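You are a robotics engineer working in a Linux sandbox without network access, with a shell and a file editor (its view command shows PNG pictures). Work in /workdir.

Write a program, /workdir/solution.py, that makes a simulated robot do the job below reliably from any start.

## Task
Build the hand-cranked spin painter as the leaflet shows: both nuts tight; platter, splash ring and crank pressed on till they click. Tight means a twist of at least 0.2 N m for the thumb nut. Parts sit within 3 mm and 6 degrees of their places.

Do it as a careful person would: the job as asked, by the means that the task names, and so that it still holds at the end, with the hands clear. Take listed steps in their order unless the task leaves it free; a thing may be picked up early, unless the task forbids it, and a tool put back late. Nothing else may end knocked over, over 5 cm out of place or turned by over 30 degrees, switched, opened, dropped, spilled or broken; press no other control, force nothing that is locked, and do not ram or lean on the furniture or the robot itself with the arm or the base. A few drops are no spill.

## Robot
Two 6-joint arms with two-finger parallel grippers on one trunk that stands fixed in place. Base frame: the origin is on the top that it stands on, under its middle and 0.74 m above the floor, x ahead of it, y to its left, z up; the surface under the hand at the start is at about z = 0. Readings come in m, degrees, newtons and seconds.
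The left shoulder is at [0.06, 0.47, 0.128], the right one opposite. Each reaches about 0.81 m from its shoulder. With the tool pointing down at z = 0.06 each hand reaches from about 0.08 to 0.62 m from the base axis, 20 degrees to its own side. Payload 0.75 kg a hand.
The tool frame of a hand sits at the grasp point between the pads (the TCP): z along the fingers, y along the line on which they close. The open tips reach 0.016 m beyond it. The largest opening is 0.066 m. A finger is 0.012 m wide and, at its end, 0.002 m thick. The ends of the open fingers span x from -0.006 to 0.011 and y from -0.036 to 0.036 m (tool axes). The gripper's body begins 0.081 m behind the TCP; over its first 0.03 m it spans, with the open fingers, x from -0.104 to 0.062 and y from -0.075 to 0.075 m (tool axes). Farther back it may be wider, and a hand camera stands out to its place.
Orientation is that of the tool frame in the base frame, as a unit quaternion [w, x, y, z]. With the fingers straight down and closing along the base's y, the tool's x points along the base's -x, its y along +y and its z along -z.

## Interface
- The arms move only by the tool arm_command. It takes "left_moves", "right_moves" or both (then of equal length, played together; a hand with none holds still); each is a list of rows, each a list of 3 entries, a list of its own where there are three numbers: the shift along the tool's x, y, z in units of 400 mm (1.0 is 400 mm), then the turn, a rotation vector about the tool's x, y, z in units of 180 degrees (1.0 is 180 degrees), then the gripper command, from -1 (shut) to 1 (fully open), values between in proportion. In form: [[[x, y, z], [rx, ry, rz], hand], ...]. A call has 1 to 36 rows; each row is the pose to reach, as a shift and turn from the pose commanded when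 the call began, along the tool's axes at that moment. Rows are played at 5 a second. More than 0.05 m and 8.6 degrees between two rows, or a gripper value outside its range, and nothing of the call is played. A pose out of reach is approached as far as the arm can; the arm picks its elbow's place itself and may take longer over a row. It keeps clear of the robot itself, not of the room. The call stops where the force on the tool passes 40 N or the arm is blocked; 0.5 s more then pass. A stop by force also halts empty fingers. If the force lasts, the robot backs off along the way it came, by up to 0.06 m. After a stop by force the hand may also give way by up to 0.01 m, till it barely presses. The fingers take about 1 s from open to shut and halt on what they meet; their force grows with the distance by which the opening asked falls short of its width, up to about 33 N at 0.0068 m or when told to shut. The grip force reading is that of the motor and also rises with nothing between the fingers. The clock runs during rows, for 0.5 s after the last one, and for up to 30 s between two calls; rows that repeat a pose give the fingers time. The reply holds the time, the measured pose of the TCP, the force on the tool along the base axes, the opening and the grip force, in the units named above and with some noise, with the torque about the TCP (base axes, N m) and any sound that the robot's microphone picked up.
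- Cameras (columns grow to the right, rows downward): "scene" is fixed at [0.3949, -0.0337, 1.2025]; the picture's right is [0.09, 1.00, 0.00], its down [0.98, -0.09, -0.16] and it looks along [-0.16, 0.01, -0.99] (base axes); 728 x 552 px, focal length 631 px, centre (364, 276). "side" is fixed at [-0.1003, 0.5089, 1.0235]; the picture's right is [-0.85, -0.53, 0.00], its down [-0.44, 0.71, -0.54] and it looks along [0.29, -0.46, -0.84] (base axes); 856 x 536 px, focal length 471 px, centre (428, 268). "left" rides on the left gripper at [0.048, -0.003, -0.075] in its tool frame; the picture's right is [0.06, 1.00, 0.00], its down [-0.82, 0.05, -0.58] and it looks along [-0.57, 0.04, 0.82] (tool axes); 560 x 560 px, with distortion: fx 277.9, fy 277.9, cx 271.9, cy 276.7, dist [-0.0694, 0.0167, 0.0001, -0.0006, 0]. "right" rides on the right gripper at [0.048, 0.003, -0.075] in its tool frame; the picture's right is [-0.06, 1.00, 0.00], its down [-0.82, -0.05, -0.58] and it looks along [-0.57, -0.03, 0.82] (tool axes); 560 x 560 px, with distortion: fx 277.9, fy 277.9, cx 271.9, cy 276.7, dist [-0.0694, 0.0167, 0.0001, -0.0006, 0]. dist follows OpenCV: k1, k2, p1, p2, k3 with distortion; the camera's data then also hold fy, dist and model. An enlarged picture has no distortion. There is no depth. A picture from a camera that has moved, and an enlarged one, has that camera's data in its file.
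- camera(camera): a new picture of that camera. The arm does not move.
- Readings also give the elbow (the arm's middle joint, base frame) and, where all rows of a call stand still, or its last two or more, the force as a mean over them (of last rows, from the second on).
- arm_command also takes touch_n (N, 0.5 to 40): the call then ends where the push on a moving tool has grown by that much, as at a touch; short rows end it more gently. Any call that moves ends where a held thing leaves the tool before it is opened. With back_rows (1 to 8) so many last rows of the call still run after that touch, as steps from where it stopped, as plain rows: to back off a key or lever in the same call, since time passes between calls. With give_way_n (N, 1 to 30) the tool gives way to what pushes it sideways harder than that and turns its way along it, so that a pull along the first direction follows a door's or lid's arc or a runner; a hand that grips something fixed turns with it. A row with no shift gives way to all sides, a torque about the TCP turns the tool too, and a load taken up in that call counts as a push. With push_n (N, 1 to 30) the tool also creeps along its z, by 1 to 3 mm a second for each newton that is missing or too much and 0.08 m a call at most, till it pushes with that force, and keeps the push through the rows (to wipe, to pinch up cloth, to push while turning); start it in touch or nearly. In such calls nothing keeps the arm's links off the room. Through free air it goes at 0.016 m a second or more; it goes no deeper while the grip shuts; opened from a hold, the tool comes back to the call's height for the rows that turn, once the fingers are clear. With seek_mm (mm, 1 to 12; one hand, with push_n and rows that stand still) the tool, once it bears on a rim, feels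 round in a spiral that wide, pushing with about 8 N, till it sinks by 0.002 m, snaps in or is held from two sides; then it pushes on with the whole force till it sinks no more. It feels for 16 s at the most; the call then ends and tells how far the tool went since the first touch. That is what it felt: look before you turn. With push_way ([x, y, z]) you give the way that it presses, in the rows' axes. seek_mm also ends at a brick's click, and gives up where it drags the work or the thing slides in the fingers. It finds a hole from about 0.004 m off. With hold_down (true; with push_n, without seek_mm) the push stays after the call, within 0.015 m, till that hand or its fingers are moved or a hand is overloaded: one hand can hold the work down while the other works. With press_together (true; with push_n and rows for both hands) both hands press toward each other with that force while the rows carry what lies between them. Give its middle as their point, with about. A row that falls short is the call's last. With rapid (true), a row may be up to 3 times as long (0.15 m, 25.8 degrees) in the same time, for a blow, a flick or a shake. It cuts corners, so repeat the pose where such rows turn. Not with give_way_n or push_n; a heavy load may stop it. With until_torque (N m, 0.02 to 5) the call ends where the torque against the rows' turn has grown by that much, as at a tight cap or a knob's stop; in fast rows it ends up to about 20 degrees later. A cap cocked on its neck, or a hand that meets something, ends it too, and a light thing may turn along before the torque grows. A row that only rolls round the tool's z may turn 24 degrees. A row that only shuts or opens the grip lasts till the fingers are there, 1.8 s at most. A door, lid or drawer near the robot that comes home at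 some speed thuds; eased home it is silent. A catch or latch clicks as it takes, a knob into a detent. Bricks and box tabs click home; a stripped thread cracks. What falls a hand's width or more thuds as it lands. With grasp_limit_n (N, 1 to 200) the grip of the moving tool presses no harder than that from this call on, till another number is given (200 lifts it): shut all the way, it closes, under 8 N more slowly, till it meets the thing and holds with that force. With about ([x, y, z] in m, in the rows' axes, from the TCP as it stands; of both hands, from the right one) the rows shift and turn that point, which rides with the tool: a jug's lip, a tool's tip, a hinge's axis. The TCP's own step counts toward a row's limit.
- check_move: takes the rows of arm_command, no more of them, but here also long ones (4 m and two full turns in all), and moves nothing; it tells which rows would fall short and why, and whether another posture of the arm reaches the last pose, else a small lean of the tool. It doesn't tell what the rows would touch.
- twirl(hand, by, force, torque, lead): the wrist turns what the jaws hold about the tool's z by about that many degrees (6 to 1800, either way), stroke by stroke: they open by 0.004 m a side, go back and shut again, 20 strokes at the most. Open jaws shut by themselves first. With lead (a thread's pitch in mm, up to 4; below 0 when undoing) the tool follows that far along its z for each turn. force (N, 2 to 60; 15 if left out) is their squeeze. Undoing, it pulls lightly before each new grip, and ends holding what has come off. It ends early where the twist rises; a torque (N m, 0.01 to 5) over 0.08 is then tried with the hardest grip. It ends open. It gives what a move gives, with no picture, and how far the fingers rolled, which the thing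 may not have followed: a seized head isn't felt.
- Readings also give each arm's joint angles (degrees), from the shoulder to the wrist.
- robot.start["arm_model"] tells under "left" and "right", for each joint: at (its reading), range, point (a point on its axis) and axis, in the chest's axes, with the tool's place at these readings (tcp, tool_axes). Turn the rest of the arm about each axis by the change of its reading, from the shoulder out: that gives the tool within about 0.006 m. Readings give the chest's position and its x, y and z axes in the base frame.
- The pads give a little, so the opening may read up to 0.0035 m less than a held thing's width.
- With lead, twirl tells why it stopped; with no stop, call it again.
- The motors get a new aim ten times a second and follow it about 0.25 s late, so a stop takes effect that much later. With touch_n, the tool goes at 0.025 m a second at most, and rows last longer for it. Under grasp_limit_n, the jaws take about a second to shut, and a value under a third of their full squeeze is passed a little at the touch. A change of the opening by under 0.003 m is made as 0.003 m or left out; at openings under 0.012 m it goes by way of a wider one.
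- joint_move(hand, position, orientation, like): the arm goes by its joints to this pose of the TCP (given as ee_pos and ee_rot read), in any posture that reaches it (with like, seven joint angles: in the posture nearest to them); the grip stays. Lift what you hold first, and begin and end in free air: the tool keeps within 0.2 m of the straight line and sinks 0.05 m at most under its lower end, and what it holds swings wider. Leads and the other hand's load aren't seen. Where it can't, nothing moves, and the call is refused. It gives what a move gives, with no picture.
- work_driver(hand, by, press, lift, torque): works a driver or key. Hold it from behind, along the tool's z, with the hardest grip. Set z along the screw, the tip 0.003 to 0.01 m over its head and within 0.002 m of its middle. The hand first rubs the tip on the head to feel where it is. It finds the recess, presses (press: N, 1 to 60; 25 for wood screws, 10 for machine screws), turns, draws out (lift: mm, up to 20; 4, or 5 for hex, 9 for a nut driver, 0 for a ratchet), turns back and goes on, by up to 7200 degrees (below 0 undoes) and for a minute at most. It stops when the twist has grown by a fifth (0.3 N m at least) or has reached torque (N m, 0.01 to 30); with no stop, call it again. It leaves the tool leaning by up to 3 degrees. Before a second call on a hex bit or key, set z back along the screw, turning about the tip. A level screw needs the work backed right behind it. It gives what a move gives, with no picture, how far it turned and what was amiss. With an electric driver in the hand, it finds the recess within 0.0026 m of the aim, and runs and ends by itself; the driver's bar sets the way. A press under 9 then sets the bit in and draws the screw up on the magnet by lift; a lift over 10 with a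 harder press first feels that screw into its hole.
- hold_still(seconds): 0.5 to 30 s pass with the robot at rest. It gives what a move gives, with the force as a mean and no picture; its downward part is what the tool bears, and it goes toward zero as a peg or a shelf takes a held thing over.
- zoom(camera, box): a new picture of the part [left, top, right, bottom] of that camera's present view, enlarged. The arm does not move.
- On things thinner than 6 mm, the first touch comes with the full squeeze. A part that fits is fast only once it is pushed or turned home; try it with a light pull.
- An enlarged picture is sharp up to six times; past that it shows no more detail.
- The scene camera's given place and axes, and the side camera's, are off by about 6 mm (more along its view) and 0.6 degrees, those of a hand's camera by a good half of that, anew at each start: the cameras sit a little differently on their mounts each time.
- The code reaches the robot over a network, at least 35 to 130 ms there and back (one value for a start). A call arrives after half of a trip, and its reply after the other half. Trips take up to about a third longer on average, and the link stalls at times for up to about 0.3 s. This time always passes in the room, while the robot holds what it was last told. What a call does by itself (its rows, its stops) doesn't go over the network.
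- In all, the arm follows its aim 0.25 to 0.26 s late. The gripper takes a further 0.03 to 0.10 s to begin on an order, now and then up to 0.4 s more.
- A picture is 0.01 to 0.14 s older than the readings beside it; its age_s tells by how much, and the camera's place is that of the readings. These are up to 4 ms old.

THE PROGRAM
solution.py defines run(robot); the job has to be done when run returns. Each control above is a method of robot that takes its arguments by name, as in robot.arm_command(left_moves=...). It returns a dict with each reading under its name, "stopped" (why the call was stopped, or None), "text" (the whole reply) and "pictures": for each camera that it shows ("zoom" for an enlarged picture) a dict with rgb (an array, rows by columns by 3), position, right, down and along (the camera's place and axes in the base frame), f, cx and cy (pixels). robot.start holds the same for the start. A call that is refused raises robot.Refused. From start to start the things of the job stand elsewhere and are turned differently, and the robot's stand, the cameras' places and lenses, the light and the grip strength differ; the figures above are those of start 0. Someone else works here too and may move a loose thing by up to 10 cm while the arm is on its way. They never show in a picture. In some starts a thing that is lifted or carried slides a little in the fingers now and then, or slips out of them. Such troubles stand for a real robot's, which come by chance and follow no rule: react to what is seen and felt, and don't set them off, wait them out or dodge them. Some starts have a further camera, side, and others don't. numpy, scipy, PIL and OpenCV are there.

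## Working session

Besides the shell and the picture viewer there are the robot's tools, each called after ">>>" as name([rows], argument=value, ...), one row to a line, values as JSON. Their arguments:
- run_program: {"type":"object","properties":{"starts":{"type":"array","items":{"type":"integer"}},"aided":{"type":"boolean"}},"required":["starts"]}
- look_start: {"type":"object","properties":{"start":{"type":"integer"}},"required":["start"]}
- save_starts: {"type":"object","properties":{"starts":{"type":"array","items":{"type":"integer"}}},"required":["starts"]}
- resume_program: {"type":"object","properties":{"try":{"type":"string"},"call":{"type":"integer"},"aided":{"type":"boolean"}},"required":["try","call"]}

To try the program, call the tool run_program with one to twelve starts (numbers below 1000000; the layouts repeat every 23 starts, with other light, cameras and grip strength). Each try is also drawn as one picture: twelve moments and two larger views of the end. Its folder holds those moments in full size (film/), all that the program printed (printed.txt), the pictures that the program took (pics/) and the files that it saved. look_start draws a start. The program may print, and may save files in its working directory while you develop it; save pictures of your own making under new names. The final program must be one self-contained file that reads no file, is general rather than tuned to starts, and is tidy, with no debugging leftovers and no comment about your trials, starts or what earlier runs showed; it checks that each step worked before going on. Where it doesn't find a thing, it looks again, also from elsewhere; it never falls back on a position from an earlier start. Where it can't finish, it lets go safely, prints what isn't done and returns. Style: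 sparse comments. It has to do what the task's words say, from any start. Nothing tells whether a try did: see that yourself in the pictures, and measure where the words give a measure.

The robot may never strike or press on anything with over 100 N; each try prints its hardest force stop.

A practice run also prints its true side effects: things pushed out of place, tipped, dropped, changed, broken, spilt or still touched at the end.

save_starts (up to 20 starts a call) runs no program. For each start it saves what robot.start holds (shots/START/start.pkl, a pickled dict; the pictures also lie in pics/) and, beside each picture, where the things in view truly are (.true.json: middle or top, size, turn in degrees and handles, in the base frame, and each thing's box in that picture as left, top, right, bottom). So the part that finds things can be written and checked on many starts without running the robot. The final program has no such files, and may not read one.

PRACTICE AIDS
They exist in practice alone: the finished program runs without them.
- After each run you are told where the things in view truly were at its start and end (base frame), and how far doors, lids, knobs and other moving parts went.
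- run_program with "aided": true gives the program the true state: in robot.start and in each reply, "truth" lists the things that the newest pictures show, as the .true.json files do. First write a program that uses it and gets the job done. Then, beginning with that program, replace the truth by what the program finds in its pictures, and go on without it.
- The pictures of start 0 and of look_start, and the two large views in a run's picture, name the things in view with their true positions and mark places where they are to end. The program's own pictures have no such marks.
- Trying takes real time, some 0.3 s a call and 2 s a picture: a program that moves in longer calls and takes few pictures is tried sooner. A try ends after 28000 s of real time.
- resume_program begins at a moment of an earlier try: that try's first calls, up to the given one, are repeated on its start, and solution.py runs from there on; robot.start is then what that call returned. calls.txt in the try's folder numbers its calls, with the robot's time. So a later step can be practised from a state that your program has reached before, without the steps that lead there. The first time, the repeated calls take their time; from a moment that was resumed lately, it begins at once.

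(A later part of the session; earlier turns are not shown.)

```bash
cd /workdir; cat src/i_hands.py
```

```text
# ---------------------------------------------------------------- handling parts

def equivalent(kind, goal, T):
    """The pose nearest to T in which a part looks as it does at the goal."""
    D = inv(goal) @ T
    angle = np.arctan2(D[1, 0] - D[0, 1], D[0, 0] + D[1, 1])
    return goal @ turn(2, angle - wrap(angle, kind.period) if kind.period else angle)


def excess(kind, T, goal):
    """How far the highest point of a part at T stands over where it would at the goal."""
    return (apply(T, kind.hull) - apply(equivalent(kind, goal, T), kind.hull))[:, 2].max()


class Handling(Survey):
    """Takes parts, carries them and lets them go."""

    def __init__(self, robot):
        super().__init__(robot)
        self.held = self.hold = self.grip = self.pinch = None

    @property
    def carried(self):
        """The pose of the part in the hand."""
        return self.active.tool() @ self.hold

    def close_up(self, kind, T, margin):
        points = apply(T, kind.hull)
        middle = (points.min(0) + points.max(0)) / 2
        return self.hand_view(self.active, middle, norm(points - middle).max() + margin)

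    def inspect(self, part):
        """Measures a loose part from close by; one that isn't there is forgotten."""
        kind, others = part.kind, self.room.solids(part)
        picture = self.close_up(kind, part.T, 12 * MM)
        T, edges, colour = judge(kind, part.T, picture, 8 * MM, others)
        dbg('inspect', kind.name, pose(T), '%.2f %.2f' % (edges, colour))
        if edges < 0.42 or colour < 0.2:
            self.room.parts.remove(part)
            raise Failed(f"the {kind.name} was not where it had been seen")
        part.T, part.score = equivalent(kind, T, part.T), max(part.score, 1.0)

    def approach(self, point, at, within=0.6 * MM):
        """Lowers a frame on the tool to a point in ever shorter steps, on a slant that turns no joint back."""
        arm, outward = self.active, unit((point - self.active.shoulder) * (1, 1, 0))
        for attempt in range(3):
            slant = 0.15 * outward - 0.1 * np.sign(arm.slack[0]) * np.cross(UP, outward)
            if attempt:
                arm.glide(point + 12 * MM * (UP + slant), at)
            for _ in range(14):
                height = (arm.tool() @ at)[2, 3] - point[2]
                if height > 3.5 * MM and arm.force[2] > 9:
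                    raise Failed("the hand met something on its way down")
                if height < 0.8 * MM or arm.force[2] > 9:
                    break
                height = max(0.0, height - np.clip(0.4 * height, 2.2 * MM, 20 * MM))
                arm.glide(point + height * UP + min(height, 15 * MM) * slant, at)
                dbg('   approach', ((arm.tool() @ at)[:3, 3] - point) / MM, arm.force)
            if norm((arm.tool() @ at)[:2, 3] - point[:2]) < within:
                break

    def lower(self, point, step, force=4.0):
        """Lowers the held part to a point, or until it bears on something."""
        arm, free = self.active, np.clip(self.active.force[2], -1, 2)
        for _ in range(int(abs(self.carried[2, 3] - point[2]) / step) + 5):
            height = self.carried[2, 3] - point[2]
            if height < 0.6 * MM or arm.force[2] > free + force:
                break
            arm.glide(point + max(0.0, height - step) * UP, self.hold)
            dbg('   lower', (self.carried[:3, 3] - point) / MM, arm.force)

    def lift(self, height):
        arm = self.active
        top = (arm.tool() @ PINCH)[:3, 3] + height * UP
        if arm.force[2] > 5 or arm.adrift:
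            arm.relax()
        arm.glide(top, PINCH)

    def take(self, plan):
        arm, part = plan.arm, plan.part
        kind, G = part.kind, inv(part.T) @ plan.pick.tool
        rise = pick_rise(kind, part.T, G)
        self.go(arm, plan.pick.hover, plan.grip.opening)
        self.inspect(part)
        if norm(difference(part.T @ G, arm.tool())[3:]) > 2 * DEG:
            self.go(arm, arm.joints(shift(z=rise) @ part.T @ G))
        self.approach((part.T @ G @ PINCH)[:3, 3], PINCH, 1.5 * MM)
        arm.play([arm.aim] * 3, -1.0, grasp_limit_n=plan.grip.force)
        dbg('grasp width', arm.width, plan.grip.width, arm.reply[arm.side + '_grasp_force'])
        if not plan.grip.fits(arm.width):
            arm.play([arm.aim] * 2, arm.opening(min(arm.width + 12 * MM, Arm.OPEN)))
            raise Failed(f"the fingers missed the {kind.name}")
        self.room.parts.remove(part)
        self.held, self.grip, self.hold = part, plan.grip, inv(arm.tool()) @ part.T
        self.pinch = (G @ PINCH)[:3, 3]
        self.hold[1, 3] -= apply(self.hold, self.pinch)[1]
        self.lift(max(rise, self.room.rise(part, part.T)))
        self.feel()

    def feel(self):
        """Measures how the part lies in the fingers."""
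        arm, kind = self.active, self.held.kind
        if not self.grip.fits(arm.width):
            raise Failed(f"the {kind.name} has left the fingers")
        picture = self.close_up(kind, self.carried, 8 * MM)
        tool, fits = arm.tool(picture.joints), []
        pivot = frame(tool[:3, :3], apply(tool @ self.hold, self.pinch))
        spin = 3 * DEG * (kind.period > 0)
        for slide, swing in ((2 * MM, 3 * DEG), (5 * MM, 8 * DEG), (10 * MM, 20 * DEG)):
            spread = [slide, 2 * MM, slide, 3 * DEG, swing, spin]
            fits.append(match(kind.solids, tool @ self.hold, picture, spread, pivot))
            if fits[-1][1] > 0.6:
                break
        T, score = max(fits, key=lambda fit: fit[1] - 0.1 * (fit is not fits[0]))
        dbg('feel', kind.name, six(difference(inv(tool) @ T, self.hold)), '%.2f' % score, 'width', arm.width)
        if score < 0.35:
            raise Failed(f"the {kind.name} is not seen in the fingers")
        self.hold = inv(tool) @ T

    def carry(self, goal, tool, rise, within):
        """Brings the held part over a pose, with the tool about as planned. Returns that pose."""
        arm, kind = self.active, self.held.kind
        for k in range(4):
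            goal = equivalent(kind, goal, tool @ self.hold)
            off = difference(shift(z=rise) @ goal, self.carried)
            dbg('   carry', six(off))
            if k and norm(off[3:]) < within:
                break
            self.go(arm, arm.joints(shift(z=rise) @ goal @ inv(self.hold)), load=placed(kind.solids, self.hold))
            self.feel()
        return goal

    def release(self, T, rise):
        arm, part = self.active, self.held
        arm.play([arm.aim] * 2, arm.opening(self.grip.opening))
        part.T, self.held = T, None
        self.room.parts.append(part)
        self.lift(rise)

    def set_down(self, goal, tool):
        goal = self.carry(goal, tool, HOVER, 2 * DEG)
        self.approach(goal[:3, 3] + 3 * MM * UP, self.hold, 3 * MM)
        self.lower(goal[:3, 3] - MM * UP, 2.5 * MM, 2.5)
        goal[:2, 3] = self.carried[:2, 3]
        self.release(goal, pick_rise(self.held.kind, goal, inv(self.hold)))

    def free_hand(self):
        """Lifts the hand clear, and puts what it still holds back where it was, or on a free spot."""
        arm, part, room = self.active, self.held, self.room
        if part and arm.width < 0.8 * MM:
            part = self.held = None
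        if not part:
            return self.lift(HOVER) if arm and arm.tool()[2, 3] < 0.15 else None
        self.lift(room.rise(part, self.carried))
        with contextlib.suppress(Failed):
            self.feel()
        spots = [flat(*spot, 0.0, yaw_of(self.carried)) for spot in free_spots(room, [arm], part)]
        for T in [part.T] * bool(part.T[2, 3] < 0.015) + spots:
            options = stances(arm, T, part.kind.period, inv(self.hold), HOVER, 62 * DEG)
            if stance := best_stance(room, arm, options, self.grip.opening, room.obstacles(), 60):
                return self.set_down(T, stance.tool)
        raise Failed(f"there is no place to put the {part.kind.name} down")
```

```bash
cd /workdir; cat src/a_core.py src/b_arm.py
```

```text
"""Builds the spin painter in the order of its leaflet.

The arms and cameras are first calibrated on the table's texture. Each part is
then found by fitting its shape to pictures, measured again in the hand, fitted,
and checked before the next one is fetched. Units: metres and radians.
"""
import collections
import contextlib
import copy
import functools
import itertools

import cv2
import numpy as np
from numpy.linalg import inv
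from scipy.sparse.csgraph import dijkstra
from scipy.spatial import ConvexHull
from scipy.spatial.transform import Rotation

MM = 1e-3
DEG = np.pi / 180
UP = np.array([0.0, 0.0, 1.0])


class Failed(Exception):
    """A step did not work."""


# ---------------------------------------------------------------- geometry

def shift(x=0.0, y=0.0, z=0.0):
    T = np.eye(4)
    T[:3, 3] = x, y, z
    return T


def turn(axis, angle):
    """Rotation about axis 0, 1 or 2; a stack of them for an array of angles."""
    T = np.zeros(np.shape(angle) + (4, 4))
    i, j = (axis + 1) % 3, (axis + 2) % 3
    T[..., 3, 3] = T[..., axis, axis] = 1
    T[..., i, i] = T[..., j, j] = np.cos(angle)
    T[..., j, i] = np.sin(angle)
    T[..., i, j] = -np.sin(angle)
    return T


def frame(R, p):
    T = np.eye(4)
    T[:3, :3], T[:3, 3] = R, p
    return T


def twist(v):
    return frame(cv2.Rodrigues(np.array(v[3:6], float))[0], v[:3])


def rotvec(T):
    return Rotation.from_matrix(T[:3, :3]).as_rotvec()


def difference(goal, T):
    """Shift and turn from a pose to a goal, in the base's axes."""
    return np.r_[goal[:3, 3] - T[:3, 3], rotvec(goal @ inv(T))]


def apply(T, points):
    return np.asarray(points) @ T[:3, :3].T + T[:3, 3]


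def flat(x, y, z=0.0, yaw=0.0):
    return shift(x, y, z) @ turn(2, yaw)


def yaw_of(T):
    return np.arctan2(T[1, 0], T[0, 0])


def wrap(angle, period=2 * np.pi):
    return (angle + period / 2) % period - period / 2


def norm(v):
    return np.linalg.norm(v, axis=-1)


def unit(v):
    return v / np.maximum(norm(v), 1e-12)[..., None]


def tool_pose(p, yaw, pitch=0.0):
    """Fingers down, camera looking towards yaw, fingers leaning that way by pitch."""
    return flat(*p, yaw) @ turn(1, np.pi - pitch)


class Picture:
    """A picture with its lens and the camera's pose."""

    def __init__(self, data, source):
        self.source, self.rgb = source, data["rgb"]
        self.f, self.centre = data["f"], np.array([data["cx"], data["cy"]]) - 0.5
        self.dist = np.array(data.get("dist", np.zeros(5)), float)
        self.size = np.array(self.rgb.shape[1::-1])
        axes = np.array([data["right"], data["down"], data["along"]]).T
        self.given = frame(Rotation.from_matrix(axes).as_matrix(), data["position"])
        self.T, self.joints, self.table, self.masks = self.given, None, None, []

    def tones(self):
        return cv2.GaussianBlur(np.log(self.rgb.astype(np.float32) + 20), (0, 0), 0.7)

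    @property
    def blinds(self):
        """The robot's own pieces that stand in the view."""
        return placed(self.masks, self.T)

    @property
    def eye(self):
        return self.T[:3, 3]

    def project(self, points):
        Y = (points - self.eye) @ self.T[:3, :3]
        x, y = np.moveaxis(Y[..., :2] / np.maximum(Y[..., 2:], 1e-3), -1, 0)
        k1, k2, p1, p2 = self.dist[:4]
        r = np.minimum(x * x + y * y, 3)
        g = 1 + k1 * r + k2 * r * r
        return self.centre + self.f * np.stack([x * g + 2 * p1 * x * y + p2 * (r + 2 * x * x),
                                                y * g + 2 * p2 * x * y + p1 * (r + 2 * y * y)], -1)

    def rays(self, uv):
        """Directions, in the camera's frame, of these pixels."""
        n = (np.reshape(uv, (-1, 1, 2)) - self.centre) / self.f
        n = cv2.undistortPointsIter(n, np.eye(3), self.dist, None, None, (3, 20, 1e-9))
        return np.c_[n[:, 0], np.ones(len(n))]

    def ground(self, uv, z=0.0):
        return on_plane(self.T, self.rays(uv), z)

    def inside(self, uv, margin=3):
        return np.all((uv > margin) & (uv < self.size - 1 - margin), -1)


def on_plane(T, rays, z=0.0):
    d = rays @ T[:3, :3].T
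    return T[:3, 3] + d * ((z - T[2, 3]) / np.minimum(d[:, 2], -1e-3))[:, None]


def sample(image, uv):
    grid = np.reshape(uv, (len(uv), -1, 2)).astype(np.float32)
    out = cv2.remap(image, grid, None, cv2.INTER_LINEAR, borderMode=cv2.BORDER_REPLICATE)
    return out.reshape(np.shape(uv)[:-1] + image.shape[2:])


# ---------------------------------------------------------------- arms

PINCH = shift(3.5 * MM, 0, 16.5 * MM)
FINGER = [Convex([(-2, -0.5, 18), (10, -0.5, 19), (-2, 2.5, 17), (10, 2.5, 18),
                  (-23, 7, -55), (28, 7, -55), (-23, 33, -55), (28, 33, -55)]),
          box((-23, 6, -90), (34, 45, -50))]
HAND = [box((-36, -76, -150), (36, 76, -80)), box((-115, -30, -170), (64, 30, -80)),
        box((30, -22, -90), (64, 22, -70)), Round(45, -240, -140)]
UPPER_ARM, FOREARM = box((-15, -50, 0), (60, 50, 300)), Round(38, -40, 300)


def fingers(width):
    """Both fingers, in the tool's frame."""
    one = placed(FINGER, shift(y=width / 2))
    return one + placed(one, np.diag([1.0, -1.0, 1.0, 1.0]))


def reachable(q):
    return np.isfinite(q).all()


class Arm:
    """One arm. Joint vectors are as the motors read them; poses are the true ones."""

    UPPER, FORE, HAND = np.array([0.0595, 0.0, 0.3]), 0.3, 0.1997
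    OPEN = 0.066
    LOW = np.array([-170, -95, 8, -170, 15, -168]) * DEG
    HIGH = np.array([170, 66, 170, 170, 120, 168]) * DEG
    STIFFNESS = np.array([55, 265, 240, 65, 70, 10])
    PROBES = np.r_[np.zeros((1, 6)), 1e-5 * np.eye(6)]
    CUBE = np.array(list(itertools.product(np.linspace(-1, 1, 9), repeat=3)))

    def __init__(self, robot, side):
        self.robot, self.side = robot, side
        model = robot.start["arm_model"][side]
        self.shoulder = np.round(np.add(model["point"][1], robot.start["chest position"]), 3)
        s = np.sign(model["axis"][0][2])
        self.signs = np.array([s, 1, 1, s, 1, s])
        self.error, self.sounds = np.zeros(20), []
        self.read(robot.start)
        self.aim, self.grip, self.adrift = self.q.copy(), 1.0, True
        self.slack = np.zeros(6)
        self.lens = Picture(robot.start["pictures"][side], side)
        self.mount = inv(self.chain(self.q)[-1]) @ self.lens.given

    def chain(self, q):
        """Frames of shoulder, elbow, wrist and tool."""
        q = np.asarray(q)
        shoulder = shift(*self.shoulder) @ turn(2, q[..., 0]) @ turn(1, q[..., 1])
        elbow = shoulder @ shift(*self.UPPER) @ turn(1, q[..., 2])
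        wrist = elbow @ shift(z=self.FORE) @ turn(2, q[..., 3]) @ turn(1, q[..., 4])
        return shoulder, elbow, wrist, wrist @ turn(2, q[..., 5]) @ shift(z=self.HAND)

    def solve(self, T):
        """Joints of the ideal arm for poses; not a number where there are none."""
        w = T[..., :3, 3] - self.HAND * T[..., :3, 2] - self.shoulder
        a, d = norm(self.UPPER), norm(w)
        d = np.where((d > 0.05) & (d < a + self.FORE), d, np.nan)
        bend = np.arctan2(self.UPPER[0], self.UPPER[2])
        q1 = np.arctan2(w[..., 1], w[..., 0])
        q2 = np.arccos(w[..., 2] / d) - np.arccos((a * a + d * d - self.FORE ** 2) / (2 * a * d)) - bend
        q3 = np.arccos((d * d - a * a - self.FORE ** 2) / (2 * a * self.FORE)) + bend
        R = turn(1, -q2 - q3) @ turn(2, -q1) @ T
        return np.stack([q1, q2, q3, np.arctan2(R[..., 1, 2], R[..., 0, 2]),
                         np.arccos(R[..., 2, 2].clip(-1, 1)), np.arctan2(R[..., 2, 1], -R[..., 2, 0])], -1)

    @staticmethod
    def levers(q):
        """How gravity bears on shoulder, elbow and wrist."""
        hand = np.sin(q[..., 1] + q[..., 2] + q[..., 4])
        fore = np.sin(q[..., 1] + q[..., 2]) + hand / 3
        return np.stack([0 * hand, 1.5 * np.sin(q[..., 1] + 0.2) + fore, fore, 0 * hand, hand, 0 * hand], -1)

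    def bias(self, q, error=None):
        """What the joints truly stand at beyond their readings: offsets and sag."""
        e = self.error if error is None else error
        return e[:6] + self.levers(q) * (0, e[12], e[13], 0, e[14], 0)

    def friction(self, q):
        """How far an aim must lead its joint before that moves."""
        return np.array([0.3, 0.33 + 0.21 * self.levers(q)[1], 0.55, 0.07, 0.1, 0.2]) * DEG

    def lead(self, q, way):
        return q + np.sign(way) * self.friction(q) - self.levers(q) * (0, 0.68, 0.73, 0, 0, 0) * DEG

    def strain(self):
        """How far each aim leads its joint now, within the joint's friction."""
        return np.clip(self.aim - self.lead(self.q, 0), -self.friction(self.q), self.friction(self.q))

    def stand(self, error=None):
        """How the arm's foot sits differently from its model."""
        e = self.error if error is None else error
        return shift(*self.shoulder) @ twist([*e[15:], 0]) @ shift(*-self.shoulder)

    def tool(self, q=None, error=None):
        q = self.q if q is None else q
        return self.stand(error) @ self.chain(q + self.bias(q, error))[-1]

    def camera(self, q=None, error=None):
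        e = self.error if error is None else error
        return self.tool(q, e) @ twist(e[6:12]) @ self.mount

    def joints(self, T):
        """Readings at which the tool truly has these poses; not a number where it cannot."""
        q = self.solve(inv(self.stand()) @ T)
        q = q - self.bias(q - self.error[:6])
        return np.where(self.allows(q)[..., None], q, np.nan)

    def allows(self, q):
        return np.all((q > self.LOW) & (q < self.HIGH), -1)

    def read(self, reply):
        self.reply = reply
        w, x, y, z = reply[self.side + "_ee_rot"]
        T = frame(Rotation.from_quat([x, y, z, w]).as_matrix(), reply[self.side + "_ee_pos"])
        q = np.delete(reply[self.side + "_joint angles"], 2) * self.signs * DEG
        F = self.chain(q + self.PROBES)[-1]
        J = (F[1:, :3, 3] - F[0, :3, 3]).T / 1e-5
        # The place is read more finely than the angles, so it corrects them.
        self.q = q + J.T @ np.linalg.solve(J @ J.T + 0.01 * np.eye(3), T[:3, 3] - F[0, :3, 3])
        self.width = reply[self.side + "_grip_width"]
        self.force = np.array(reply.get(self.side + "_mean force", reply[self.side + "_force"]))
        self.sounds += [reply["heard"]] if "heard" in reply else []
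        self.twist = -T[:3, 2] @ reply[self.side + "_ft_torque"]
        return reply

    def play(self, path, grip=None, **options):
        """Sends the motors' aims through these joint vectors, one a row."""
        if not reachable(path):
            raise Failed("a pose is out of reach")
        self.grip = self.grip if grip is None else grip
        aim, q = self.aim, self.q
        for k in range(0, len(path), 36):
            rows = [[(D[:3, 3] / 0.4).tolist(), (rotvec(D) / np.pi).tolist(), float(self.grip)]
                    for D in inv(self.chain(self.aim)[-1]) @ self.chain(path[k:k + 36])[-1]]
            reply = self.read(self.robot.arm_command(**{self.side + "_moves": rows}, **options))
            self.aim = np.array(path[k:k + 36][-1])
            if reply["stopped"]:
                self.aim, self.adrift = self.q.copy(), True
                break
        band, moved = self.friction(self.q), self.q - q
        expected = np.where(abs(moved) > 0.15 * DEG, np.sign(moved) * band,
                            np.clip(self.slack + self.aim - aim - moved, -band, band))
        self.slack = (expected + self.strain()) / 2
        return reply

    def rows(self, waypoints, last, step=0.035, angle=7.5 * DEG):
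        """Joint vectors from `last` through the waypoints, a row apart."""
        path = []
        for q in waypoints:
            F = self.chain(np.linspace(last, q, 9))[-1]
            metres = 8 * norm(np.diff(F[:, :3, 3], axis=0)).max()
            turned = 8 * max(norm(rotvec(inv(a) @ b)) for a, b in zip(F, F[1:]))
            n = int(np.ceil(max(metres / step, turned / angle, 1e-6)))
            path += list(np.linspace(last, q, n + 1)[1:])
            last = q
        return path

    def anchor(self):
        """Makes the aim known again after a call was cut short."""
        if self.adrift:
            self.aim, self.adrift = self.lead(self.q, 0), False
            T = self.chain(self.aim)[-1]
            self.read(self.robot.joint_move(hand=self.side, position=T[:3, 3].tolist(),
                                            orientation=np.roll(Rotation.from_matrix(T[:3, :3]).as_quat(), 1).tolist()))
            self.slack = self.strain()

    def travel(self, waypoints, grip=None):
        self.anchor()
        aims, way = [], np.zeros(6)
        for last, q in zip([self.q, *waypoints], waypoints):
            way = np.where(abs(q - last) > 0.05 * DEG, q - last, way)
            aims.append(self.lead(q, way))
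        reply = self.play(self.rows(aims, self.aim), grip)
        self.slack = self.strain()
        return reply

    def rates(self, at):
        """How a frame on the tool moves with the joints, and the joints with a pure shift of the aim."""
        true, ideal = (np.array([difference(T, F[0]) for T in F[1:]]).T / 1e-5
                       for F in (self.tool(self.q + self.PROBES) @ at, self.chain(self.q + self.PROBES)[-1]))
        return true, np.linalg.inv(ideal)[:, :3]

    def shifted(self, shifts):
        """Aims that keep the present one's orientation, which the robot follows only in coarse steps."""
        return self.solve(np.array([shift(*d) for d in shifts]) @ self.chain(self.aim)[-1])

    def glide(self, goal, at):
        """Brings a frame that rides with the tool to a point, allowing for the slack of each joint."""
        J, per_shift = self.rates(at)
        best = wanted = goal - (self.tool() @ at)[:3, 3]
        band = self.friction(self.q)
        for span in (9 * MM, 2 * MM, 0.5 * MM):
            shifts = best + span * self.CUBE
            pull = self.slack + shifts @ per_shift.T
            misses = (pull - pull.clip(-band, band)) @ J[:3].T - wanted
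            best = shifts[(norm(misses * (1, 1, 0.4)) ** 2 + (shifts - wanted) ** 2 @ (0.008, 0.008, 0.001)).argmin()]
        self.play(self.shifted(np.linspace(0, best, 2 + int(norm(best) / 0.012))[1:]))

    def relax(self):
        """Stops pushing on whatever the tool has met."""
        self.anchor()
        self.play(np.linspace(self.aim, self.lead(self.q, 0), 5)[1:])

    def roll(self, to, step, **options):
        """Turns the last joint alone, by a step a row."""
        rows = 2 + int(abs(to - self.aim[5]) / step)
        return self.play(np.linspace(self.aim, [*self.aim[:5], to], rows)[1:], **options)

    def give(self, at, force):
        """How far the joints yield when a frame on the tool pushes with this force."""
        return self.rates(at)[0][:3].T @ force / self.STIFFNESS

    def bear(self, q, at, force):
        """Aims at which the joints stand at q while a frame on the tool pushes with this force."""
        give = self.give(at, force)
        return self.lead(q, np.where(abs(give) > 0.1 * DEG, give, 0)) + give

    def opening(self, width):
        return float(np.clip(2 * width / self.OPEN - 1, -1, 1))

    def solids(self):
        shoulder, elbow, _, tool = self.stand() @ np.array(self.chain(self.q + self.bias(self.q)))
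        return [UPPER_ARM.moved(shoulder), FOREARM.moved(elbow), *placed(HAND + fingers(self.width), tool)]

    def look(self, box=None):
        if box is None:
            data = self.robot.camera(camera=self.side)["pictures"][self.side]
        else:
            data = self.robot.zoom(camera=self.side, box=[int(b) for b in box])["pictures"]["zoom"]
        picture = Picture(data, self.side)
        picture.joints = self.solve(picture.given @ inv(self.mount))
        picture.masks = placed(fingers(self.width), inv(twist(self.error[6:12]) @ self.mount))
        picture.T = self.camera(picture.joints)
        return picture
```

```bash
cd /workdir; cat src/e_kinds.py src/g_room.py
```

```text
# ---------------------------------------------------------------- the kit

SMALL, MEDIUM, LARGE, POST = -58.8, -13.5, 66.8, 145.0


def lying(height, slope=0.0, side=1):
    return shift(z=height * MM) @ turn(1, slope * DEG) @ turn(0, side * np.pi / 2)


def inverted(height):
    return shift(z=height * MM) @ turn(0, np.pi)


class Kind:
    """A sort of part: z up from its underside, x along it. It looks alike every `period` degrees."""

    def __init__(self, name, paints, solids, period=0, rests=(), coloured=None):
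        self.name, self.paints, self.solids, self.period = name, paints.split(), solids, period * DEG
        self.coloured = solids[:coloured]
        points = hull(self.coloured)
        self.coloured_hull = points[ConvexHull(points).vertices]
        self.rests = list(rests) or [np.eye(4)]
        self.hull = hull(solids)
        self.height, self.radius = self.hull[:, 2].max(), norm(self.hull[:, :2]).max()


def gear(count, *steps):
    heights = [10] + [top for _, top in steps]
    return [Round(1.25 * count + 2.3, 0, 10, count=count)] + [
        Round(radius, low, top, bevel=1) for (radius, top), low in zip(steps, heights)]


BASE = Kind("base", "brown", [Block((-165, -62.3, 0), (165, 62.3, 16.5))]
            + [Round(3, 18, 47, bevel=1, x=x) for x in (SMALL, MEDIUM, LARGE)]
            + [Round(4, 18, 76, bevel=1, x=x) for x in (-POST, POST)], 360, coloured=1)
COLLAR = Kind("axle collar", "white", [Round(10, 0, 8, bore=3.35)])
SMALL_GEAR = Kind("small gear", "blue", gear(12, (9.95, 26), (5.9, 50), (4, 60)), 30)
MEDIUM_GEAR = Kind("medium gear", "red", gear(24, (10, 26)), 15)
LARGE_GEAR = Kind("large gear", "yellow", gear(40, (12, 26), (7, 40), (4, 52)), 9)
SPACER = Kind("long spacer", "black", [Round(11, 0, 35, bore=4.45)])
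BRIDGE = Kind("bridge plate", "white", [Block((-163, -24, 0), (163, 24, 8), [(-POST, 4.7), (POST, 4.7), (LARGE, 7.7)]),
                                        Round(12, 8, 17, bore=6.6, x=SMALL)], 360, [shift(z=12 * MM), np.eye(4)], 1)
WASHER = Kind("washer", "white", [Round(12, 0, 2, bore=4.35)], 0, [shift(z=13 * MM)])
NUT = Kind("thumb nut", "brass", [Round(13.1, 2.8, 13.3).showing(
    (polygon(13, 12, 15), 4.3), (polygon(13, 12, 15), 13.3), (circle(4.3), 13.3))], 30)
TUB = Kind("splash tub", "pink", [Round(62, 0, 56, bore=58.85), Round(58.85, 0, 4, bore=15), Round(15.7, 4, 11, bore=12.55)])
PLATTER = Kind("platter", "black sheen", [
    Round(39.4, 12, 14.8).showing((polygon(39.4, 20), 14.5), (polygon(38.4, 20), 15.8)),
    Block((-16.4, -16.4, 15.8), (16.4, 16.4, 25)).showing(
        (polygon(16.4, 4, 45), 15.8), (polygon(16.4, 4, 45), 25), (polygon(15.3, 4, 45), 26.7))], 90)
CANVAS = Kind("small blank canvas", "cream", [Block((-24.9, -24.9, 0), (24.9, 24.9, 17.4))], 90)
RING = Kind("splash ring", "white", [
    Round(66.1, 0, 9.2, bore=46.2).showing((circle(66.1), 9.2), (circle(46.2), 6.2)),
    Round(49.4, 9.2, 22.4, bore=46.2).showing((circle(49.4), 22.4), (circle(46.2), 22.4))])
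CRANK = Kind("crank", "green", [Round(12, 0, 14, bore=4.15), Block((10, -6.3, 0), (45.8, 6.3, 7)),
                                Round(8, 7, 33.4, bevel=1.8, x=38)], 360,
             [lying(12, 6), lying(12, 6, -1), np.eye(4)], 2)
WASHER_REST = Kind("washer rest", "brown", [Block((-45, -16, 0), (45, 16, 5))]
                   + [Block((x - 5, -16, 5), (x + 5, 16, 13)) for x in (-26, 26)], 180)
BRIDGE_REST = Kind("bridge rest", "brown", [Block((-94, -8, 0), (94, 8, 4))]
                   + [Block((x - 6, -22, 0), (x + 6, 22, 12)) for x in (-100, 100)], 180)
LEAFLET = placed([Block((0, -210, 0), (0.5, 210, 305))], turn(1, 30 * DEG))


class Grip:
    """Where the fingertips pinch a part (mm), and the part's width there."""

    def __init__(self, width, z, x=0.0, y=0.0, yaws=(0, 180), force=200):
        self.width, self.place, self.yaws, self.force = width * MM, np.array([x, y, z]) * MM, yaws, force
        self.opening = min(self.width + 12 * MM, Arm.OPEN)

    def fits(self, width):
        return max(self.width - 4.5 * MM, 0.8 * MM) < width < self.width + 3 * MM

    def tools(self):
        """Poses of the tool in the part's frame."""
        return [tool_pose(self.place + 5 * MM * abs(np.sin(pitch)) * UP, yaw * DEG, pitch) @ inv(PINCH)
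                for yaw in self.yaws for pitch in np.arange(-60, 61, 10) * DEG]


GRIPS = {
    COLLAR: [Grip(20, 2.8, yaws=[0])],
    SMALL_GEAR: [Grip(19.9, 15, yaws=[0, 15])],
    MEDIUM_GEAR: [Grip(20, 14, yaws=[0])],
    LARGE_GEAR: [Grip(24, 14, yaws=[0])],
    SPACER: [Grip(22, 20, yaws=[0])],
    BRIDGE: [Grip(48, 1.5)],
    WASHER: [Grip(24, -2.5, yaws=[0])],
    NUT: [Grip(26, 2.5, x=-3.5, yaws=[0])],
    TUB: [Grip(31.4, 5.5, yaws=[0])],
    PLATTER: [Grip(33.4, 17.5, yaws=[0])],
    CANVAS: [Grip(49.8, 5, yaws=[0], force=12)],
    RING: [Grip(3.2, 11, y=47.8)],
    CRANK: [Grip(24, 5), Grip(16, 22, x=38, yaws=[90, -90])],
}


class Seat:
    """A part's place on the base (mm): where it ends, at what height it meets its host, how far the hand may lean."""

    def __init__(self, kind, x, z, mouth, host=BASE, lean=62, yaw=0, period=None):
        self.kind, self.host, self.depth, self.lean = kind, host, (mouth - z) * MM, lean * DEG
        self.at, self.period = flat(x * MM, 0, z * MM, yaw * DEG), period * DEG if period else kind.period


SEATS = [*(Seat(COLLAR, x, 18, 47) for x in (SMALL, MEDIUM, LARGE)),
         Seat(SMALL_GEAR, SMALL, 26, 47), Seat(MEDIUM_GEAR, MEDIUM, 26, 47), Seat(LARGE_GEAR, LARGE, 26, 47),
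         *(Seat(SPACER, x, 18, 76) for x in (-POST, POST)),
         Seat(BRIDGE, 0, 53, 77),
         *(Seat(WASHER, x, 61, 76) for x in (-POST, POST)),
         *(Seat(NUT, x, 63, 76, lean=5) for x in (-POST, POST)),
         Seat(TUB, SMALL, 61, 70, BRIDGE), Seat(PLATTER, SMALL, 75.7, 86, SMALL_GEAR, lean=15),
         Seat(CANVAS, SMALL, 91, 102.5, PLATTER), Seat(RING, SMALL, 111, 117, TUB, lean=15, yaw=90, period=180),
         Seat(CRANK, LARGE, 66, 78, LARGE_GEAR, lean=15)]
KIT = collections.Counter([BASE, *(seat.kind for seat in SEATS)])
STACKS = [{WASHER, WASHER_REST}, {BRIDGE, BRIDGE_REST}]
MESHES = {MEDIUM_GEAR: SMALL_GEAR, LARGE_GEAR: MEDIUM_GEAR}
PRESSED = {PLATTER, RING, CRANK}


# ---------------------------------------------------------------- room and routes

class Part:
    def __init__(self, kind, T, score=1.0):
        self.kind, self.T, self.score, self.fitted = kind, T, score, False

    @property
    def solids(self):
        return placed(self.kind.solids, self.T)

    @property
    def footprint(self):
        return footprint(apply(self.T, self.kind.hull))


def footprint(points):
    return cv2.convexHull((points[:, :2] / MM).astype(np.float32))


def overlap(a, b):
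    return cv2.intersectConvexConvex(a, b)[0] / min(cv2.contourArea(a), cv2.contourArea(b))


class Room:
    """What stands on the table, and ways for an arm to get past it."""

    SHEET = np.mgrid[0:1, -0.21:0.211:0.015, 0:0.31:0.015].reshape(3, -1).T
    TENT = np.r_[apply(turn(1, 30 * DEG), SHEET), apply(shift(0.305) @ turn(1, -30 * DEG), SHEET)]
    CRUISE = 0.085

    def __init__(self, arms):
        self.parts, self.leaflet, self.spread = [], None, [0.0]
        self.tried, self.shunned = [], []
        feet = [shift(*arm.shoulder[:2]) for arm in arms]
        self.feet = [[Round(50, 0, 70)], *([Round(118, 0, 15).moved(T)] for T in feet)]
        pole = Round(28, 0, 450).moved(shift(z=0.08) @ turn(1, -20 * DEG))
        self.body = hull([*sum(self.feet, []), pole, *(Round(70, 15, 110).moved(T) for T in feet)])
        self.dice = np.random.default_rng(0)

    def solids(self, *skip):
        return [solid for part in self.parts if part not in skip for solid in part.solids]

    def taken(self):
        """Footprints of the robot and the leaflet."""
        return [footprint(hull(foot)) for foot in self.feet] + [footprint(apply(self.leaflet, self.TENT))]

    def rise(self, part, T):
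        """How far over a pose a part has to be to be clear of what stands in or under it."""
        points = hull(self.solids(part))
        inside = box(*np.array([part.kind.hull.min(0) - UP, part.kind.hull.max(0) + UP]) / MM).moved(T).distance(points) < 0
        return HOVER + max(0.0, points[inside, 2].max(initial=0) - T[2, 3]) * upright(T)

    def obstacles(self, *skip):
        """Points, each with the distance to keep from it."""
        groups = [(self.body, 5 * MM)] + [(apply(part.T, part.kind.hull), 0) for part in self.parts if part not in skip]
        if self.leaflet is not None:
            groups.append((apply(self.leaflet, self.TENT), 14 * MM))
        return np.concatenate([np.c_[points, np.full(len(points), pad)] for points, pad in groups])

    def clearance(self, arm, q, width, obstacles, load=()):
        """The least room, up to 3 cm, round arm, hand and load; the table is not counted."""
        shoulder, elbow, _, tool = arm.stand() @ np.array(arm.chain(q + arm.bias(q)))
        hand = placed([*HAND, *fingers(width), *load], tool)
        near = obstacles[norm(obstacles[:, :3] - tool[:3, 3]) < 0.26]
        high = obstacles[obstacles[:, 2] > 0.15]
        gaps = [(solid.distance(near[:, :3]) - near[:, 3]).min(initial=0.03) for solid in hand]
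        gaps.append((FOREARM.moved(elbow).distance(high[:, :3]) - high[:, 3]).min(initial=0.03))
        # Walls may stand close beyond the shoulder, the outermost part and the leaflet.
        side, corners = np.sign(arm.shoulder[1]), hull(hand[:len(HAND)])
        outermost = max(side * arm.shoulder[1] - 0.02, *(side * y for y in self.spread))
        walls = [outermost + 0.11 - (side * corners[:, 1]).max(),
                 max(0.112, outermost + 0.13 - side * arm.shoulder[1])
                 - (side * (apply(shoulder, UPPER_ARM.hull) - arm.shoulder)[:, 1]).max()]
        if self.leaflet is not None:
            walls.append(self.leaflet[0, 3] + 0.25 - corners[:, 0].max())
        return min(*gaps, max(min(walls), 4 * min(walls)), corners[:, 2].min() - 0.01)

    @staticmethod
    def via(arm, q, height, radius):
        """Joints for the tool raised to a height and, as asked or as needed, drawn in towards the shoulder."""
        T = arm.tool(q)
        T[2, 3] = max(T[2, 3], height)
        out = (T[:3, 3] - arm.shoulder) * (1, 1, 0)
        pulls = (norm(out) - radius if radius else 0) + np.arange(0, 0.3, 0.01)
        options = arm.joints(np.array([shift(*-pull * unit(out)) for pull in pulls]) @ T)
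        return options[np.isfinite(options[:, 0]).argmax()]

    def route(self, arm, goal, width, load=()):
        """Waypoints from where the arm is to some joints: up, across at cruising height and down, or round about."""
        obstacles, ends = self.obstacles(), np.array([arm.q, goal])
        tools, hand = arm.tool(ends), hull([*fingers(width), *load])
        at_ends = np.array([self.clearance(arm, q, width, obstacles, load) for q in ends])
        lows = np.array([apply(T, hand)[:, 2].min() for T in tools])

        def spare(q):
            T = arm.tool(q)
            away = T[:3, 3] - tools[:, :3, 3]
            over = apply(T, hand)[:, 2].min() - min(self.CRUISE, *(lows + 2 * (norm(away[:, :2]) - 0.025).clip(0)))
            wanted = min(18 * MM, *(at_ends - 2 * MM + 0.15 * norm(away)))
            return over + 8 * MM if over < -8 * MM else self.clearance(arm, q, width, obstacles, load) - wanted

        heights = self.CRUISE + (tools[:, 2, 3] - lows).max() + np.array([0, 0.035, 0.07, 0.11, 0.16])
        usual = [self.via(arm, q, *way) for q in ends for way in itertools.product(heights, (None, 0.45, 0.33))]
        for count, allowance in ((0, 0), (60, 0), (200, -4 * MM)):
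            others = ends + self.dice.normal(size=(count, 2, 6)) * (9, 10, 13, 0, 12, 30) * DEG
            stops = [q for q in [*usual, *others.reshape(-1, 6)] if arm.allows(q) and spare(q) >= allowance]
            way = shortest_way(arm, np.array([*ends, *stops]), lambda q: spare(q) >= allowance)
            if way is not None:
                return way
        raise Failed("there is no clear way for the arm")


def shortest_way(arm, stops, free):
    """The shortest chain of stops from the first to the second along which all joints are free, or None."""
    tips = arm.tool(stops)[:, :3, 3]
    lengths = norm(tips - tips[:, None]) + 0.08 * abs(stops - stops[:, None]).max(-1) + 0.02
    clear = functools.cache(lambda a, b: all(map(free, arm.rows([stops[b]], stops[a], 0.02))))
    for _ in range(300):
        before, chain = dijkstra(lengths, indices=0, return_predecessors=True)[1], [1]
        if before[1] < 0:
            return None
        while chain[0]:
            chain.insert(0, before[chain[0]])
        legs = [sorted(leg) for leg in zip(chain, chain[1:])]
        a, b = next((leg for leg in legs if not clear(*leg)), (0, 0))
        if a == b:
            return list(stops[chain[1:]])
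        lengths[a, b] = lengths[b, a] = 0
    return None


Stance = collections.namedtuple("Stance", "cost tool hover")
Plan = collections.namedtuple("Plan", "cost part goal seat arm grip pick place")
HOVER = 0.022
SURE = 0.75


def stances(arm, T, period, G, rise, lean):
    """The ways to have the tool at G on a part at T, cheapest first, with the joints that hover over each."""
    tools = T @ turn(2, np.arange(0, 2 * np.pi - 1e-3, period or 15 * DEG)) @ G
    q, hover = arm.joints(tools), arm.joints(shift(z=rise) @ tools)
    leans = np.arccos(np.clip(-tools[:, 2, 2], -1, 1))
    costs = (leans / (15 * DEG)) ** 2 + ((50 - hover[:, 2] / DEG).clip(0) / 14) ** 2 + (q[:, 5] / (130 * DEG)) ** 4
    usable = np.isfinite(costs) & (hover[:, 2] > 22 * DEG) & (leans < lean) & (abs(tools[:, 2, 1]) < 0.13)
    return sorted((Stance(*s) for s in zip(costs[usable], tools[usable], hover[usable])), key=lambda s: s.cost)


def best_stance(room, arm, options, width, obstacles, bound):
    best = Stance(bound, None, None)
    for stance in options:
        if stance.cost >= best.cost:
            break
        gap = min(room.clearance(arm, q, width, obstacles) for q in (arm.joints(stance.tool), stance.hover))
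        tried = sum(norm(difference(stance.tool, T) * (20, 20, 20, 1, 1, 0.5)) < 0.15 for T in room.tried)
        cost = stance.cost + (max(0.0, 10 * MM - gap) / (5 * MM)) ** 2 + 2 * tried ** 2
        if gap > 1.5 * MM and cost < best.cost and hull(placed(fingers(width)[::2], stance.tool))[:, 2].min() > -2.5 * MM:
            best = stance._replace(cost=cost)
    return best if best.tool is not None else None


def pick_rise(kind, T, G):
    """How far over its grip the hand waits and looks."""
    return HOVER + max(0.0, apply(T, kind.hull)[:, 2].max() - (T @ G @ PINCH)[2, 3])


def plan_carry(room, arms, part, start, goal, seat=None, bound=40.0):
    """The cheapest arm, grip and stances for carrying a part to its seat or to another pose, or None."""
    kind, obstacles, choices, best = part.kind, room.obstacles(part), [], None
    period, lean = (seat.period, seat.lean) if seat else (kind.period, 62 * DEG)
    rise = room.rise(part, goal) if seat else HOVER
    for arm, grip in itertools.product(arms, GRIPS[kind][:1] if seat else GRIPS[kind]):
        for G in grip.tools():
            picks = stances(arm, start, kind.period, G, pick_rise(kind, start, G), 62 * DEG)
            places = stances(arm, goal, period, G, rise, lean) if picks else None
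            if places:
                choices.append((picks[0].cost + places[0].cost, arm, grip, picks, places))
    for least, arm, grip, picks, places in sorted(choices, key=lambda choice: choice[0]):
        if least >= bound:
            break
        pick = best_stance(room, arm, picks, grip.opening, obstacles, bound - places[0].cost)
        place = pick and best_stance(room, arm, places, grip.opening, obstacles, bound - pick.cost)
        if place:
            bound = pick.cost + place.cost
            best = Plan(bound, part, goal, seat, arm, grip, pick, place)
    return best


def free_spots(room, arms, part):
    """Some places on the table with room for a part, in easy reach of one arm or of both."""
    spots = np.mgrid[0.08:room.leaflet[0, 3]:0.015, -0.33:0.331:0.015].reshape(2, -1).T
    outlines = room.taken() + [other.footprint for other in room.parts if other is not part]
    gaps = np.array([min(-cv2.pointPolygonTest(outline, tuple(spot / MM), True) for outline in outlines)
                     for spot in spots]) * MM - part.kind.radius
    spots, crowded = spots[gaps > 0.015], ((0.05 - gaps[gaps > 0.015]).clip(0) / 0.02) ** 2
    reach = np.array([((norm(spots - arm.shoulder[:2]) - 0.38) / 0.1) ** 2 for arm in arms])
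    chosen = []
    for costs in (*reach, reach.sum(0)):
        few = []
        for spot in spots[np.argsort(costs + crowded)]:
            if len(few) < 3 and all(norm(spot - other) > 0.06 for other in few + room.shunned):
                few.append(spot)
        chosen += few
    return chosen


def plan_relay(room, arms, part, goal, seat, bound):
    """A first carry to a free spot, from which a second one gets the part to its seat; or None."""
    best = None
    yaws = np.arange(0, 360, 45) * DEG if part.kind.period > np.pi else [yaw_of(goal)]
    for spot, yaw in itertools.product(free_spots(room, arms, part), yaws):
        T = flat(*spot, 0.0, yaw)
        second = plan_carry(room, arms, part, T, goal, seat, bound)
        first = second and plan_carry(room, arms, part, part.T, T, None, bound - second.cost)
        if first:
            best = first._replace(cost=first.cost + second.cost)
            bound = best.cost - 0.5
    return best
```

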